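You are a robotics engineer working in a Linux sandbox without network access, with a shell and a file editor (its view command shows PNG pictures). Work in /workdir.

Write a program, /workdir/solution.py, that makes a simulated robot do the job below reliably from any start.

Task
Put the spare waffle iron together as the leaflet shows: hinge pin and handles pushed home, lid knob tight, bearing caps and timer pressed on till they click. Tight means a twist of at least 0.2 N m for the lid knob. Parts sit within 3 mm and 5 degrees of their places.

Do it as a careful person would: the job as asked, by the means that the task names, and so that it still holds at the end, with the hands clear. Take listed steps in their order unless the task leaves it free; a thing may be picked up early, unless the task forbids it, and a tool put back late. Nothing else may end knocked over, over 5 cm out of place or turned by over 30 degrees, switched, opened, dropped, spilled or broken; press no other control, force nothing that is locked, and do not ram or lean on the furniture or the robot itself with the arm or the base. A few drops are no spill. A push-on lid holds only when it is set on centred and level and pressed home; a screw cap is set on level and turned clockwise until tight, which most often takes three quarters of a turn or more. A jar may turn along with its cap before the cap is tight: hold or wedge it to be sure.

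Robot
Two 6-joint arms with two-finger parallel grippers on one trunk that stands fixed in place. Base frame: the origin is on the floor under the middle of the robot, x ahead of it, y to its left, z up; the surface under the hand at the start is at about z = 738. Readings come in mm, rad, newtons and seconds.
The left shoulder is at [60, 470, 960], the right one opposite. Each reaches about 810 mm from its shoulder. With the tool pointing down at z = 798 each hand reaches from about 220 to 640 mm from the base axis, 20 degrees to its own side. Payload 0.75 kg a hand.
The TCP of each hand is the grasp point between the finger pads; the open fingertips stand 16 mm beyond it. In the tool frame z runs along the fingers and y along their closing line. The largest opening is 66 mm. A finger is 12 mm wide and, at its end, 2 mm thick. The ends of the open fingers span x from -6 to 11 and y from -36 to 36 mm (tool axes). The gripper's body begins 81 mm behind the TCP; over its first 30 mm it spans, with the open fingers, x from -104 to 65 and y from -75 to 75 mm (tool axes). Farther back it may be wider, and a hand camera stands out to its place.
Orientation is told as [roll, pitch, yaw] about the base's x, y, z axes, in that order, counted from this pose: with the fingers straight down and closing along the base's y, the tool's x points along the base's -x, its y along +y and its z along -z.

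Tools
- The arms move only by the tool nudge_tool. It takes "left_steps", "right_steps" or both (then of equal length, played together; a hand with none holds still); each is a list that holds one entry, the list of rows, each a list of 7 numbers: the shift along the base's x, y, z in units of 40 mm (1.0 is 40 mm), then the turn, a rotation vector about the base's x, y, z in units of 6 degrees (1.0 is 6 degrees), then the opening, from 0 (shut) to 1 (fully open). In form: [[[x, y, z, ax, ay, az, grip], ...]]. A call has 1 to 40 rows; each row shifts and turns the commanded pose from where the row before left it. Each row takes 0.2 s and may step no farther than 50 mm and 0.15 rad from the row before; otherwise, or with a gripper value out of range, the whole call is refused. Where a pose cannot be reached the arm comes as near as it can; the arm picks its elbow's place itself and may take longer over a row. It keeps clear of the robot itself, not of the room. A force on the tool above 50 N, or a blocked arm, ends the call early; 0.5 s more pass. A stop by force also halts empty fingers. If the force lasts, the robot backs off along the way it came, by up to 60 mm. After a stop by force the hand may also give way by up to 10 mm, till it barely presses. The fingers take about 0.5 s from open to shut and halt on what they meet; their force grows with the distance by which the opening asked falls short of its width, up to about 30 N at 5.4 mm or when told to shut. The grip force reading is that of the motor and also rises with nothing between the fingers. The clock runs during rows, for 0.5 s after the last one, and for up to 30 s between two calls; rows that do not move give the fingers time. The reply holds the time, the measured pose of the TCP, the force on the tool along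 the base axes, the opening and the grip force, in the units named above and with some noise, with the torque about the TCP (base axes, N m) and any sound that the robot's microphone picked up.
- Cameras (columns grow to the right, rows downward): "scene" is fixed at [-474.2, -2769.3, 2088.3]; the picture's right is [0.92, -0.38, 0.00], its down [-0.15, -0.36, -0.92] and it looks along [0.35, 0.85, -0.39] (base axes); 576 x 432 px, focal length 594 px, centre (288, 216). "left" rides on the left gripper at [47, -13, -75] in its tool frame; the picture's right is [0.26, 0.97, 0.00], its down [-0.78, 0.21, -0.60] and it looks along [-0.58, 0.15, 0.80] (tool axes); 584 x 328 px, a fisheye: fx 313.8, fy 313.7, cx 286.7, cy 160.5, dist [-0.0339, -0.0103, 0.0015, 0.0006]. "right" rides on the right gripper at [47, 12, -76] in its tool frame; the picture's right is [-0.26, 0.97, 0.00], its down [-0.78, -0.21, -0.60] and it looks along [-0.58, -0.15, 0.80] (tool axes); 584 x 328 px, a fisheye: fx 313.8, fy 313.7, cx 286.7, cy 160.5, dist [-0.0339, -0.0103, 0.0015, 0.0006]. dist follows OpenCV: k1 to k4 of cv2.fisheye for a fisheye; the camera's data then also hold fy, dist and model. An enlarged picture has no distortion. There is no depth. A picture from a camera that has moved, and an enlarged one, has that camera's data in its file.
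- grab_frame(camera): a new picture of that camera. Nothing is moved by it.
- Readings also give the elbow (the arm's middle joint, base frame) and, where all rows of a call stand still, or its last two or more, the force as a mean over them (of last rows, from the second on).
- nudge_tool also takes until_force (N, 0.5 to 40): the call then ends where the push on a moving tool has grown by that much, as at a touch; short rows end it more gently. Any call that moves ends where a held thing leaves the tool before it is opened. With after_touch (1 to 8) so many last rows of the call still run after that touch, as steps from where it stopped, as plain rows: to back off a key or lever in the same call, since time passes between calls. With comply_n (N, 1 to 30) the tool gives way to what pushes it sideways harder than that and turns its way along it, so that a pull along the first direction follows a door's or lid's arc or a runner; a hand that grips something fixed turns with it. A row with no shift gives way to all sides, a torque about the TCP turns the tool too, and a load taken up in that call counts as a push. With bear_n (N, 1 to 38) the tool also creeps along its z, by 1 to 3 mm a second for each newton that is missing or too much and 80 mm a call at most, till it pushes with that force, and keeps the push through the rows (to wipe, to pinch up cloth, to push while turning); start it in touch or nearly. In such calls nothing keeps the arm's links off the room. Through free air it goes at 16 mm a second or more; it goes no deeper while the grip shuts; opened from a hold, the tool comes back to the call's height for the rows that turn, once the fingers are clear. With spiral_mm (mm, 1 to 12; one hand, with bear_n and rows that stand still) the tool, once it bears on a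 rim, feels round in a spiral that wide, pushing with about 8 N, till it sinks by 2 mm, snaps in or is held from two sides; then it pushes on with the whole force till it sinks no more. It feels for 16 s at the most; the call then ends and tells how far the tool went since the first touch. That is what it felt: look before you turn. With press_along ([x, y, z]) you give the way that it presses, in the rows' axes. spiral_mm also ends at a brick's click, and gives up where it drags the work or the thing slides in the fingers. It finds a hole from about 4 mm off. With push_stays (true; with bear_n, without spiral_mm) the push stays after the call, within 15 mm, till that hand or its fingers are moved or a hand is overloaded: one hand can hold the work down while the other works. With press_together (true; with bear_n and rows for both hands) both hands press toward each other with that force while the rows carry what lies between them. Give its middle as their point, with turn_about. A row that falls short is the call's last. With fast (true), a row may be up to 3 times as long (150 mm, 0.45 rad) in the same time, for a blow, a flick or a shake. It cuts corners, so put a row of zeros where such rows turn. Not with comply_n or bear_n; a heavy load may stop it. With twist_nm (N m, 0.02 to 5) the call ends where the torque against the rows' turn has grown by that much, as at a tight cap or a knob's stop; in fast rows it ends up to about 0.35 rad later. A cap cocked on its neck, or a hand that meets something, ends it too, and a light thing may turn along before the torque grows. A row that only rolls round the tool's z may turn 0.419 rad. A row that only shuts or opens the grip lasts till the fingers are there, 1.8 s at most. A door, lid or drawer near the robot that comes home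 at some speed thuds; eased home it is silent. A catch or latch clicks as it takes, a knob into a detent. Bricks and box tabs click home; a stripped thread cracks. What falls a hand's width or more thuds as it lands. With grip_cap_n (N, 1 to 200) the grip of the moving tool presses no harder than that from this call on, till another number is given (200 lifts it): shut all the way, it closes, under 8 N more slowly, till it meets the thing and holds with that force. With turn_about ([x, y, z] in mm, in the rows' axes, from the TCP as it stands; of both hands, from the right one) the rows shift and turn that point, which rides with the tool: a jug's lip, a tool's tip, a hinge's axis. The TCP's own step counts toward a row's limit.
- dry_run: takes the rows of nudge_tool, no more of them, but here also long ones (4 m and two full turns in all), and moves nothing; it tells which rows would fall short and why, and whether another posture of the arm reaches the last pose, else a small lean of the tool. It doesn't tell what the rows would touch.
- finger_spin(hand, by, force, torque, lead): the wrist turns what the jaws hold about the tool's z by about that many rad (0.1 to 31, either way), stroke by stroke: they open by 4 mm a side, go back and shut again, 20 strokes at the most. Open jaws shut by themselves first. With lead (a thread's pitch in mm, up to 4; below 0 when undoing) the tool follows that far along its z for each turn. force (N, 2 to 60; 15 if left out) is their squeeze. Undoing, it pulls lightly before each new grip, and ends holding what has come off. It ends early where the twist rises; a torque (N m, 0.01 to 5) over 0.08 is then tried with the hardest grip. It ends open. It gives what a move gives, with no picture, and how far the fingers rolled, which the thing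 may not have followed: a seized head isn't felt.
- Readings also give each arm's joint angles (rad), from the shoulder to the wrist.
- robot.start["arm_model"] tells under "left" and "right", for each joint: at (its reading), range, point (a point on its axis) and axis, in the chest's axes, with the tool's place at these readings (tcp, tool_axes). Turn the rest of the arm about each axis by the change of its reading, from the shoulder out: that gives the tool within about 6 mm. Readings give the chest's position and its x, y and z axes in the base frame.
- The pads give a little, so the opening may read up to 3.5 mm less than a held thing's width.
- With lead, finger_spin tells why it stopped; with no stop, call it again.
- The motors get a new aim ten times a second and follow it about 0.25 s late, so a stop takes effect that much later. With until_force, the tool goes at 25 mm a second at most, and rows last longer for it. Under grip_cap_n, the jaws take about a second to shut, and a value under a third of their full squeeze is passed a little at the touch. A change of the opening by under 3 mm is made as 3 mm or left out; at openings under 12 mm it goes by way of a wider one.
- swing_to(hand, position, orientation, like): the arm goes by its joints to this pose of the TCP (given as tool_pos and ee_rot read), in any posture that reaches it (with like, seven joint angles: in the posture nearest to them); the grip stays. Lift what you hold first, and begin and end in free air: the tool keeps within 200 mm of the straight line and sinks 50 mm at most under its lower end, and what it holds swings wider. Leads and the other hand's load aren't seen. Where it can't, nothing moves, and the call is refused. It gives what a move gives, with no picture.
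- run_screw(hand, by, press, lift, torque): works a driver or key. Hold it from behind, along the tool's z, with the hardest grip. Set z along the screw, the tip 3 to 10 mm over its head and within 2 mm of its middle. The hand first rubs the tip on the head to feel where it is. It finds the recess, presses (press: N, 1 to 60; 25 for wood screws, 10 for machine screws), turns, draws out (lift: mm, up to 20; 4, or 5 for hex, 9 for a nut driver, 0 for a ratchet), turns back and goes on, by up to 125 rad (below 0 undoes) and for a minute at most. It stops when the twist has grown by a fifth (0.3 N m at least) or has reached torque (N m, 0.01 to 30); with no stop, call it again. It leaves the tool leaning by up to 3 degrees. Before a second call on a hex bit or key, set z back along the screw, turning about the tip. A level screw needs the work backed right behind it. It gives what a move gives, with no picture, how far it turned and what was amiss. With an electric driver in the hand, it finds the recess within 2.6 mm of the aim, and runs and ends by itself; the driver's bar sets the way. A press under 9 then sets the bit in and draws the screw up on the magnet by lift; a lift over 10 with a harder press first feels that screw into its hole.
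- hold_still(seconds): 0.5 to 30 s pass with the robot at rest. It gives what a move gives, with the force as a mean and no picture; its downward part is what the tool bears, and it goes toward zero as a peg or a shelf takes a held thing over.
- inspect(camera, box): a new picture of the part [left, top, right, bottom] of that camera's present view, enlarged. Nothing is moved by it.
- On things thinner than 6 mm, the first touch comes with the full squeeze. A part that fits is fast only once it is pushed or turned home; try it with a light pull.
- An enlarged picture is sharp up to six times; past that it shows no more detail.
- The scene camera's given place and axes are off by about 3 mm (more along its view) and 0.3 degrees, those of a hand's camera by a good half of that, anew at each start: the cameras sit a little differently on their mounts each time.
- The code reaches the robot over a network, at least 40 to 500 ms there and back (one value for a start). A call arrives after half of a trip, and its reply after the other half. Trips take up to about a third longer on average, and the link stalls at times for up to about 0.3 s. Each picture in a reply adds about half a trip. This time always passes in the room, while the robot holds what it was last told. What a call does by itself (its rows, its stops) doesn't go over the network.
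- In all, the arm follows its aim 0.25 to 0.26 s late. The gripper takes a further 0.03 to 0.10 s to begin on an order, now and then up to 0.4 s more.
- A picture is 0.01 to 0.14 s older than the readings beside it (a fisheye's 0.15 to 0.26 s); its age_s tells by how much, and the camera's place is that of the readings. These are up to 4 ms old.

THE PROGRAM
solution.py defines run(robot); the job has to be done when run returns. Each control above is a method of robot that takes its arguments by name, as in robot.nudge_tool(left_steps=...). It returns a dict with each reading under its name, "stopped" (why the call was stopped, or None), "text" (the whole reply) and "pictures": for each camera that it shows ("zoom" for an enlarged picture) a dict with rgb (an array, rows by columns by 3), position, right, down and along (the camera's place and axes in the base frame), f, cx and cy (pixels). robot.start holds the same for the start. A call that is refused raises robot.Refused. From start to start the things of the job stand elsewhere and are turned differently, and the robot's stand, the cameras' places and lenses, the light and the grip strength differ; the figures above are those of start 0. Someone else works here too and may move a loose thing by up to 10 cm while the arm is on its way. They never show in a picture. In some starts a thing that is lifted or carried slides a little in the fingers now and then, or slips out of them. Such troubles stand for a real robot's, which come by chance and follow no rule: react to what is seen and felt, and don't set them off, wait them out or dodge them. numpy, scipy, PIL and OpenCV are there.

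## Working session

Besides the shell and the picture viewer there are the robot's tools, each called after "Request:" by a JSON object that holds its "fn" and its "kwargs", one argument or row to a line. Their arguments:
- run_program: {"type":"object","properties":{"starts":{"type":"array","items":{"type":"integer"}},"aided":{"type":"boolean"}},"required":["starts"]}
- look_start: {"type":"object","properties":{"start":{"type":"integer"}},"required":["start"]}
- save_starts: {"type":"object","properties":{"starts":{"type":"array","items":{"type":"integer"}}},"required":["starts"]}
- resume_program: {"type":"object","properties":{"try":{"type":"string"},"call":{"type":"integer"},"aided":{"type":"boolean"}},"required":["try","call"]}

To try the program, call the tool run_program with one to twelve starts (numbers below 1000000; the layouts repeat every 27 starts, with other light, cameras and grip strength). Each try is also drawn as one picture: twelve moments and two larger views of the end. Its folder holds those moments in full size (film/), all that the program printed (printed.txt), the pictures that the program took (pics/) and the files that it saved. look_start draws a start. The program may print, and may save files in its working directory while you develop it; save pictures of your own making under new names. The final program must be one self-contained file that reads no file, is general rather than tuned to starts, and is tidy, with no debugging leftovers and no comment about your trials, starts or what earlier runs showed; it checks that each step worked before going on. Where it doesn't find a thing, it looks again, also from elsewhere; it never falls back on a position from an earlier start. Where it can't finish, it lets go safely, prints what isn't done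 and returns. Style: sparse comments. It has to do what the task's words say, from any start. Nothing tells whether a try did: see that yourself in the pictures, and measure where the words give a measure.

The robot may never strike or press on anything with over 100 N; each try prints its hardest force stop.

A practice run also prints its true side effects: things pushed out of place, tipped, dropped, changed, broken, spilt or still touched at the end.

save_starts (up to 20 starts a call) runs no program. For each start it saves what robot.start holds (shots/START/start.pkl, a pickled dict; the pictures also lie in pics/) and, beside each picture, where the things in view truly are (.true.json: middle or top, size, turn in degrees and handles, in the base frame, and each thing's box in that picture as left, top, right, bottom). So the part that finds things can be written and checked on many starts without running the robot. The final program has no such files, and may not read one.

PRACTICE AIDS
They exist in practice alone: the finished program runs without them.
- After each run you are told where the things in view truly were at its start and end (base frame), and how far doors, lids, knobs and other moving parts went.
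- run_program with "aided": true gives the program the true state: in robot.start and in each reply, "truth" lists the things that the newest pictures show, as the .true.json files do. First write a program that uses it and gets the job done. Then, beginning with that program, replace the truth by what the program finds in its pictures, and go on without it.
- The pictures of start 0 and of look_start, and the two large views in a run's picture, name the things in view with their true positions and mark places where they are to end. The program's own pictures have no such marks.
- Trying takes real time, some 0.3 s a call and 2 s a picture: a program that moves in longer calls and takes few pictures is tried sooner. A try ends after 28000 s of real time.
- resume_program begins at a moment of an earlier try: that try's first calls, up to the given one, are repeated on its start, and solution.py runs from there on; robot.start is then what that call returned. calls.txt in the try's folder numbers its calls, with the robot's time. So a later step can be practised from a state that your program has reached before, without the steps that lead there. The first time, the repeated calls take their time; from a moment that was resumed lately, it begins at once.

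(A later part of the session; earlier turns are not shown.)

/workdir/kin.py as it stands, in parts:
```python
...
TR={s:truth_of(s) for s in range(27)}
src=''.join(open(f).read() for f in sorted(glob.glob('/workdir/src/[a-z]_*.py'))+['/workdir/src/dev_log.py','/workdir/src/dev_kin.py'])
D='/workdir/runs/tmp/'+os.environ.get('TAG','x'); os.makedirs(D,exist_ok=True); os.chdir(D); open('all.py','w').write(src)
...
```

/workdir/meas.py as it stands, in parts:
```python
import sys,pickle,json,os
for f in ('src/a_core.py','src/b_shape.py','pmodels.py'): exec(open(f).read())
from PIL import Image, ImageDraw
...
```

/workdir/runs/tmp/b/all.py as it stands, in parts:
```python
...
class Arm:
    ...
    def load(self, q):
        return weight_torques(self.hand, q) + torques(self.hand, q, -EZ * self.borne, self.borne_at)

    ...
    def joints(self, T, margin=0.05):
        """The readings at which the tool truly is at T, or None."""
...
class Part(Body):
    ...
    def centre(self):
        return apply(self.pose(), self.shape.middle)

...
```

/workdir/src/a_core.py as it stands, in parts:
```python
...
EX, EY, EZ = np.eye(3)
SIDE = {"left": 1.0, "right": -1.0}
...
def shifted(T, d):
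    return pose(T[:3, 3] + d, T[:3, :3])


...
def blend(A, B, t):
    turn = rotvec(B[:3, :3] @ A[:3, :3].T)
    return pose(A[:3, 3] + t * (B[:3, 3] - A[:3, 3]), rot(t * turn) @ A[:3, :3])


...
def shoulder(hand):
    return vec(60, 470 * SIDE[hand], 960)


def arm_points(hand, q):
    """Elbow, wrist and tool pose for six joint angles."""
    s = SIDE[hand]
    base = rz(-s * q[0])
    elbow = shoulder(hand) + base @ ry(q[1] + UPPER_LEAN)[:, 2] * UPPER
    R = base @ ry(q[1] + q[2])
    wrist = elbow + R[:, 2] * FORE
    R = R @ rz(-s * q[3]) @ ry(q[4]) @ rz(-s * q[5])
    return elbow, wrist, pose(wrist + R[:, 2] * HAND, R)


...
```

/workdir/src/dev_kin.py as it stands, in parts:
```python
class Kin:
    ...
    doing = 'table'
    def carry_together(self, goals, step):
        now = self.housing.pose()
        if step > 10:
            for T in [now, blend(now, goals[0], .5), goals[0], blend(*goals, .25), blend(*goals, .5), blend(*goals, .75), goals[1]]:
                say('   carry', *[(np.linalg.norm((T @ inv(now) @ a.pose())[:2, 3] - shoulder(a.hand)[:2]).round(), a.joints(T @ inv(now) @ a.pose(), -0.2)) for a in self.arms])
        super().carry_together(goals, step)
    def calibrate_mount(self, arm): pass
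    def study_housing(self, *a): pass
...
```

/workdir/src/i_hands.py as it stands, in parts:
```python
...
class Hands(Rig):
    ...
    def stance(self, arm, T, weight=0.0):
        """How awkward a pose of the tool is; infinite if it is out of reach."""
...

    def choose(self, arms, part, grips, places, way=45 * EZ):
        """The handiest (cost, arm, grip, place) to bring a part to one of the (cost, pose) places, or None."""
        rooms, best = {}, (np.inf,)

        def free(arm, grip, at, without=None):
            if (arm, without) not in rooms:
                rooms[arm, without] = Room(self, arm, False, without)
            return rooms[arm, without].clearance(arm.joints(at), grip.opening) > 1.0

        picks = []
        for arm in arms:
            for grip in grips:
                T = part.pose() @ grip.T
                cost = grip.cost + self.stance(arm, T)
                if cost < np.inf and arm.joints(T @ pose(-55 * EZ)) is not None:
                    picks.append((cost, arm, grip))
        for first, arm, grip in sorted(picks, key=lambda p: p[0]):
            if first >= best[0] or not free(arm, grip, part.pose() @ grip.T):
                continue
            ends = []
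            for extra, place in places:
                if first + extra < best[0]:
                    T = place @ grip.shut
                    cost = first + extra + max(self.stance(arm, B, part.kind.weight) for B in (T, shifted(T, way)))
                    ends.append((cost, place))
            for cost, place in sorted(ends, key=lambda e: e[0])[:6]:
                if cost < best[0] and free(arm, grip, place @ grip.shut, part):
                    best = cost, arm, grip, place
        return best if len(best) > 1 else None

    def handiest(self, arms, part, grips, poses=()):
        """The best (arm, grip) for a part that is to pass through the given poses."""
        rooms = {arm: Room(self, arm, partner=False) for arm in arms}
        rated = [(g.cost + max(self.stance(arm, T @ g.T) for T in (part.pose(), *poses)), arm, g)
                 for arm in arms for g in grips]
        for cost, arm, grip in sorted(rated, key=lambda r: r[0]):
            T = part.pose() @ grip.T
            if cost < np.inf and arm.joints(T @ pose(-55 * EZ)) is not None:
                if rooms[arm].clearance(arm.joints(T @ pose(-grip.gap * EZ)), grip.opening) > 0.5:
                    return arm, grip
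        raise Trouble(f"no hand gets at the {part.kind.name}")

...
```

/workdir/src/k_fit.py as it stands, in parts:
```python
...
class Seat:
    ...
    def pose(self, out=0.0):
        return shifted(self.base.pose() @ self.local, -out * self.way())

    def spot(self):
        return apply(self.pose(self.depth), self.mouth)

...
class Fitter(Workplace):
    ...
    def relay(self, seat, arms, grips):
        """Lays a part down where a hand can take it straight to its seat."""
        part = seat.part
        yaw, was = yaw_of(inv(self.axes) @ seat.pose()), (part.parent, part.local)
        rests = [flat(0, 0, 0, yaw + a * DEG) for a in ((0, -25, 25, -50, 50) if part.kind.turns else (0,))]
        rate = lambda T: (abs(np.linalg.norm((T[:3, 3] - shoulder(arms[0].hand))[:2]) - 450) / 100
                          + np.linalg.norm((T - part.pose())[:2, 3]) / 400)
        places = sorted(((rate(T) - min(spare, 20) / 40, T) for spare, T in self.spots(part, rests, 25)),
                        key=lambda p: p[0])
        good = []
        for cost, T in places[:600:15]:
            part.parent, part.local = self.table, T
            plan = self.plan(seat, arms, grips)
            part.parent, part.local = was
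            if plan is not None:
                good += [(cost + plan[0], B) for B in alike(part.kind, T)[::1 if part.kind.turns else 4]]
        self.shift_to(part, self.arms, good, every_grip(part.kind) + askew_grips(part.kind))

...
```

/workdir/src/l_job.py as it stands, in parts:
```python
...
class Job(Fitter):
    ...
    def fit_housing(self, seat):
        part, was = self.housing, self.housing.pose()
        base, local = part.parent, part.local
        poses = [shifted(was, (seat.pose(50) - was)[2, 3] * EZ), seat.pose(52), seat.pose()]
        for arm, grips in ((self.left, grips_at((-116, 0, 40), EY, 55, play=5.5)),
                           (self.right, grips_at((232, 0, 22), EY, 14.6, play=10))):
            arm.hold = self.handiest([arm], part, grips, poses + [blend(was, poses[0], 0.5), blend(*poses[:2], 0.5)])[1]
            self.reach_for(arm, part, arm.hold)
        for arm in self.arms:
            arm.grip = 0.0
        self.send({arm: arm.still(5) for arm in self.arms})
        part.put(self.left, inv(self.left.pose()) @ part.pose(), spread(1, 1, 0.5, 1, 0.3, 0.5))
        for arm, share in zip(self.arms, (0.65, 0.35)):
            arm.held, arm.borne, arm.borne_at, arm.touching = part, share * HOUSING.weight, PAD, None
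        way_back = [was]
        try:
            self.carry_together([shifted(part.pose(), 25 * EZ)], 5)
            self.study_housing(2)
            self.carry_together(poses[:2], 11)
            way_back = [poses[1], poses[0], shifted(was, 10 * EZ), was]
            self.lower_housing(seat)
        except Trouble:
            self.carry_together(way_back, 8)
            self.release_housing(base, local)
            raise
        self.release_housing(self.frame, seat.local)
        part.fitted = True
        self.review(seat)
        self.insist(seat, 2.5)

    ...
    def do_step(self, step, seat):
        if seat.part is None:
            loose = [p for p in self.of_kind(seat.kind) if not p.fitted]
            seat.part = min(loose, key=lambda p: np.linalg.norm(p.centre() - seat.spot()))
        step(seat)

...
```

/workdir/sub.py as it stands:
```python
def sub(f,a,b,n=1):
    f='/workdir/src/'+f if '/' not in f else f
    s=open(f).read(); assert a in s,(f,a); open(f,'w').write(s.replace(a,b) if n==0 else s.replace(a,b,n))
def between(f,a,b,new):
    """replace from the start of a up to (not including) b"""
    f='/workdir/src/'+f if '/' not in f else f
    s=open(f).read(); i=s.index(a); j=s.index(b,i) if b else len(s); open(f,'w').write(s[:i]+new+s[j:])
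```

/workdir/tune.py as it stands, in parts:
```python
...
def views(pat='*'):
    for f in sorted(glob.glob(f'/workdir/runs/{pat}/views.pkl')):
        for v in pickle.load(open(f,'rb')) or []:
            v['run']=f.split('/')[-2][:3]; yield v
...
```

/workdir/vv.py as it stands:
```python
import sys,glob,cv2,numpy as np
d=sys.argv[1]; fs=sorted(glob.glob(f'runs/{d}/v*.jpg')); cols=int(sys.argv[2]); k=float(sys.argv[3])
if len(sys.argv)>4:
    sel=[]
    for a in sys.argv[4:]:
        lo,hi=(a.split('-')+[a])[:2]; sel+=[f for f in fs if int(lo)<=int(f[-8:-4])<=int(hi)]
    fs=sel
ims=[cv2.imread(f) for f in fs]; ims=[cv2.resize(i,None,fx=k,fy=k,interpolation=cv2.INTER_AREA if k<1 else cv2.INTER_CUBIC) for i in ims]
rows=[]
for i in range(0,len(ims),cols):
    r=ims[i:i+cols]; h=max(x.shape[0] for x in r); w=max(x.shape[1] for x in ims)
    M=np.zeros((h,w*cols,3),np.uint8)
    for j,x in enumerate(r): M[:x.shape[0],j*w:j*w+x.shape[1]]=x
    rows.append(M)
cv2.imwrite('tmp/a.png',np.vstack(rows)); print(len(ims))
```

View /workdir/tmp/a.png

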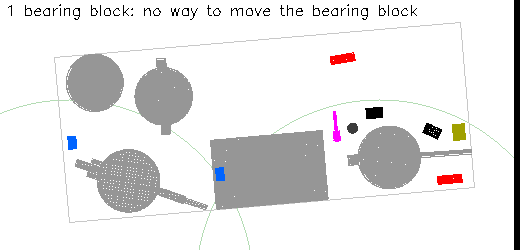

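```bash
cd /workdir && python - <<'EOF'
from sub import *
between('src/dev_kin.py','    def carry_together(','    def calibrate_mount(','')
between('src/i_hands.py','''        rated = [(g.cost + max(self.stance(arm, T @ g.T)''','''        for cost, arm, grip in sorted(rated''','''        rated = [(g.cost + self.effort_along(arm, [T @ g.T for T in (part.pose(), *poses)]), arm, g)
                 for arm in arms for g in grips]
''')
sub('src/i_hands.py','''    def choose(self''','''    def effort_along(self, arm, poses):
        """The worst stance on a way; infinite also if the wrist would have to turn past its stop."""
        worst = max(self.stance(arm, T) for T in poses)
        if worst < np.inf and np.any(np.abs(np.diff([arm.joints(T)[5] for T in poses])) > 2.5):
            return np.inf
        return worst

    def choose(self''')
sub('src/i_hands.py','effort_along','worst_stance',0)
between('src/l_job.py','''        poses = [shifted(was, (seat.pose(50)''','''        for arm, grips in ((self.left''','''        poses = [shifted(was, (seat.pose(50) - was)[2, 3] * EZ), seat.pose(52)]
        passed = [blend(*poses, t) for t in np.linspace(0, 1, 6)] + [seat.pose()]
''')
sub('src/l_job.py','poses + [blend(was, poses[0], 0.5), blend(*poses[:2], 0.5)])[1]','passed)[1]')
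sub('src/l_job.py','self.carry_together(poses[:2], 11)','self.carry_together(poses, 11)')
sub('src/l_job.py','min(loose, key=lambda p: np.linalg.norm(p.centre() - seat.spot()))','max(loose, key=lambda p: p.centre()[1])')
between('src/k_fit.py','''        rate = lambda T: (abs(''','''        places = sorted(((rate''','''        giver = min(SIDE, key=lambda hand: reach(hand, part.pose()))
        rate = lambda T: (abs(reach(arms[0].hand, T) - 450) / 100 + max(0, reach(giver, T) - 640) / 20
                          + np.linalg.norm((T - part.pose())[:2, 3]) / 400)
''')
sub('src/a_core.py','''def arm_points(hand, q):''','''def reach(hand, T):
    return np.linalg.norm((T[:3, 3] - shoulder(hand))[:2])


def arm_points(hand, q):''')
EOF
grep -n "reach\b" src/c_edge.py src/e_belief.py src/g_find.py | head -20; sed -i 's/\breach(hand, T)/outreach(hand, T)/' src/a_core.py; sed -i 's/\breach(hand,/outreach(hand,/; s/\breach(arms\[0\]/outreach(arms[0]/; s/\breach(giver/outreach(giver/' src/k_fit.py
(OMP_NUM_THREADS=1 TAG=all nohup python kin.py "[1,11,2,3,5,7,8,13,14,16,18,19,21,22,23,24,26]" a > tmp/kin_all.txt 2>&1 &)
python - <<'EOF'
import pickle,glob
for f in sorted(glob.glob('/workdir/runs/0*/views.pkl')):
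    V=pickle.load(open(f,'rb'))
    try: print(f,len(V),[ (v.get('n'),v['hand'][0],v['pic']['rgb'].shape[1]) for v in V[:14]])
    except Exception as e: print(f,len(V),type(V[0]) if V else None, e)
EOF
```

```text
src/c_edge.py:52:    def profiles(self, uv, normal, reach):
src/c_edge.py:54:        k = np.arange(-reach - 5, reach + 6, dtype=np.float32)
src/c_edge.py:94:    def search(self, reach):
src/c_edge.py:95:        self.offset, self.strength = self.view.profiles(self.uv, self.normal, reach)
src/e_belief.py:91:        reach = np.sqrt(np.mean(((flow * t.normal).sum(2) ** 2).sum(0)))
src/e_belief.py:92:        if reach < 1.5:
src/e_belief.py:101:        blur = 2 if reach < 5 else 4 if reach < 18 else 7
src/e_belief.py:102:        z = dice.randn(int(np.clip(60 * reach ** 1.7, 600, 16000)), 6) * 1.3
src/e_belief.py:119:        for reach, blurs in ((8, (2.5, 2.0, 1.6, 1.3)), (4, (1.2, 1.0, 1.0))):
src/e_belief.py:124:            t.search(reach)
src/g_find.py:72:        self.reach = np.linalg.norm(self.edges[:, :2], axis=1).max()
src/g_find.py:80:        self.cell = np.clip(stencil.reach / 28, 1.5, 4.0)
src/g_find.py:81:        self.pad = int(stencil.reach / self.cell) + 6
src/g_find.py:123:        step = self.cell / self.stencil.reach
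/workdir/runs/012_start16/views.pkl 14 [(6, 'l', 584), (8, 'l', 584), (10, 'r', 584), (12, 'r', 584), (14, 'r', 584), (16, 'r', 584), (18, 'r', 584), (20, 'r', 584), (22, 'r', 584), (25, 'l', 584), (27, 'l', 584), (29, 'l', 584), (31, 'l', 584), (33, 'l', 584)]
/workdir/runs/012_start2/views.pkl 14 [(6, 'l', 584), (8, 'l', 584), (10, 'r', 584), (12, 'r', 584), (14, 'r', 584), (16, 'r', 584), (18, 'r', 584), (20, 'r', 584), (22, 'r', 584), (25, 'l', 584), (27, 'l', 584), (29, 'l', 584), (31, 'l', 584), (33, 'l', 584)]
/workdir/runs/014_start24/views.pkl 40 [(6, 'l', 584), (8, 'l', 584), (10, 'r', 584), (12, 'r', 584), (14, 'r', 584), (16, 'r', 584), (19, 'l', 584), (21, 'l', 584), (23, 'l', 584), (25, 'l', 584), (29, 'l', 584), (30, 'l', 584), (40, 'l', 584), (41, 'r', 584)]
/workdir/runs/015_start24/views.pkl 31 [(6, 'l', 584), (8, 'l', 584), (10, 'r', 584), (12, 'r', 584), (14, 'r', 584), (16, 'r', 584), (18, 'r', 584), (21, 'l', 584), (23, 'l', 584), (25, 'l', 584), (27, 'l', 584), (31, 'l', 584), (32, 'l', 584), (42, 'l', 584)]
/workdir/runs/016_start24/views.pkl 57 [(6, 'l', 584), (8, 'l', 584), (10, 'r', 584), (12, 'r', 584), (14, 'r', 584), (16, 'r', 584), (18, 'r', 584), (20, 'r', 584), (23, 'l', 584), (25, 'l', 584), (27, 'l', 584), (29, 'l', 584), (32, 'l', 584), (39, 'l', 584)]
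/workdir/runs/017_start24/views.pkl 44 [(260, 'r', 584), (269, 'r', 584), (273, 'r', 584), (274, 'l', 584), (277, 'r', 584), (278, 'l', 584), (284, 'r', 584), (285, 'l', 584), (290, 'r', 584), (291, 'l', 584), (293, 'l', 584), (301, 'l', 584), (304, 'l', 584), (305, 'r', 584)]
/workdir/runs/018_start24/views.pkl 30 [(418, 'l', 584), (425, 'l', 584), (428, 'l', 584), (429, 'r', 584), (432, 'l', 584), (433, 'r', 584), (451, 'l', 584), (452, 'r', 584), (457, 'l', 584), (458, 'r', 584), (460, 'r', 584), (469, 'r', 584), (472, 'r', 584), (473, 'l', 584)]
/workdir/runs/019_start24/views.pkl 12 [(504, 'r', 584), (512, 'r', 584), (515, 'r', 584), (516, 'l', 584), (521, 'r', 584), (522, 'l', 584), (525, 'l', 584), (531, 'r', 584), (552, 'l', 584), (553, 'r', 584), (560, 'r', 584), (561, 'l', 584)]
/workdir/runs/020_start24/views.pkl 20 [(504, 'r', 584), (514, 'r', 584), (517, 'r', 584), (518, 'l', 584), (523, 'r', 584), (524, 'l', 584), (537, 'r', 584), (538, 'l', 584), (543, 'r', 584), (545, 'l', 584), (553, 'r', 584), (557, 'r', 584), (574, 'r', 584), (576, 'r', 584)]
/workdir/runs/021_start24/views.pkl 11 [(575, 'r', 584), (581, 'r', 584), (591, 'r', 584), (596, 'r', 584), (618, 'r', 584), (624, 'l', 584), (635, 'r', 584), (637, 'r', 584), (639, 'r', 584), (641, 'r', 584), (643, 'r', 584)]
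/workdir/runs/022_start24/views.pkl 20 [(576, 'r', 584), (580, 'r', 584), (597, 'r', 584), (599, 'r', 584), (601, 'r', 584), (603, 'r', 584), (605, 'r', 584), (607, 'r', 584), (609, 'r', 584), (611, 'r', 584), (628, 'r', 584), (632, 'r', 584), (645, 'r', 584), (647, 'r', 584)]
/workdir/runs/023_start24/views.pkl 11 [(599, 'r', 584), (601, 'r', 584), (616, 'r', 584), (618, 'r', 584), (620, 'r', 584), (622, 'r', 584), (624, 'r', 584), (626, 'r', 584), (628, 'r', 584), (630, 'r', 584), (632, 'r', 584)]
/workdir/runs/024_start24/views.pkl 32 [(504, 'l', 584), (515, 'l', 584), (518, 'l', 584), (519, 'r', 584), (524, 'l', 584), (525, 'r', 584), (535, 'l', 584), (536, 'r', 584), (541, 'l', 584), (542, 'r', 584), (544, 'l', 584), (551, 'l', 584), (554, 'l', 584), (555, 'r', 584)]
/workdir/runs/025_start24/views.pkl 20 [(578, 'r', 584), (585, 'r', 584), (590, 'r', 584), (591, 'l', 584), (596, 'r', 584), (597, 'l', 584), (602, 'r', 584), (603, 'l', 584), (605, 'r', 584), (606, 'l', 584), (615, 'r', 584), (616, 'l', 584), (621, 'r', 584), (622, 'l', 584)]
/workdir/runs/026_start24/views.pkl 12 [(643, 'r', 584), (644, 'l', 584), (654, 'r', 584), (655, 'l', 584), (661, 'r', 584), (662, 'l', 584), (670, 'r', 584), (671, 'l', 584), (681, 'r', 584), (682, 'l', 584), (690, 'r', 584), (691, 'l', 584)]
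/workdir/runs/027_start24/views.pkl 11 [(696, 'r', 584), (697, 'l', 584), (698, 'r', 584), (699, 'r', 584), (700, 'r', 584), (701, 'r', 584), (702, 'r', 584), (703, 'r', 584), (704, 'r', 584), (705, 'r', 584), (706, 'r', 584)]
/workdir/runs/028_start24/views.pkl 13 [(699, 'r', 584), (700, 'r', 584), (701, 'r', 584), (702, 'r', 584), (703, 'r', 584), (704, 'r', 584), (705, 'r', 584), (706, 'r', 584), (707, 'r', 584), (709, 'r', 584), (725, 'l', 584), (731, 'l', 584), (738, 'l', 584)]
/workdir/runs/029_start24/views.pkl 6 [(746, 'l', 584), (747, 'l', 584), (750, 'r', 584), (751, 'r', 584), (753, 'r', 584), (772, 'r', 584)]
/workdir/runs/030_start24/views.pkl 14 [(694, 'r', 584), (695, 'l', 584), (697, 'r', 584), (698, 'l', 584), (700, 'r', 584), (701, 'l', 584), (703, 'r', 584), (704, 'l', 584), (713, 'r', 584), (714, 'l', 584), (719, 'r', 584), (720, 'l', 584), (723, 'r', 584), (741, 'r', 584)]
/workdir/runs/031_start24/views.pkl 14 [(742, 'l', 584), (743, 'r', 584), (746, 'r', 584), (753, 'r', 584), (756, 'r', 584), (757, 'l', 584), (761, 'r', 584), (762, 'l', 584), (773, 'r', 584), (774, 'l', 584), (775, 'l', 584), (777, 'l', 584), (779, 'l', 584), (781, 'l', 584)]
/workdir/runs/032_start24/views.pkl 10 [(782, 'l', 584), (784, 'l', 584), (791, 'l', 584), (793, 'l', 584), (800, 'l', 584), (802, 'l', 584), (809, 'l', 584), (811, 'l', 584), (818, 'l', 584), (820, 'l', 584)]
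/workdir/runs/033_start24/views.pkl 26 [(825, 'l', 584), (828, 'l', 584), (831, 'l', 584), (834, 'l', 584), (837, 'l', 584), (840, 'l', 584), (843, 'l', 584), (846, 'l', 584), (849, 'l', 584), (852, 'l', 584), (855, 'l', 584), (858, 'l', 584), (864, 'r', 584), (865, 'l', 584)]
/workdir/runs/034_start24/views.pkl 5 [(907, 'r', 584), (910, 'l', 584), (916, 'l', 584), (921, 'r', 584), (922, 'l', 584)]
/workdir/runs/035_start24/views.pkl 147 [(260, 'r', 584), (270, 'r', 584), (274, 'r', 584), (275, 'l', 584), (280, 'r', 584), (281, 'l', 584), (289, 'r', 584), (290, 'l', 584), (295, 'r', 584), (296, 'l', 584), (298, 'l', 584), (306, 'l', 584), (309, 'l', 584), (310, 'r', 584)]
```

```bash
cd /workdir && rm -f tmp/a.png; python vv.py 016_start24 3 1.0 14-29
```

```text
8
```

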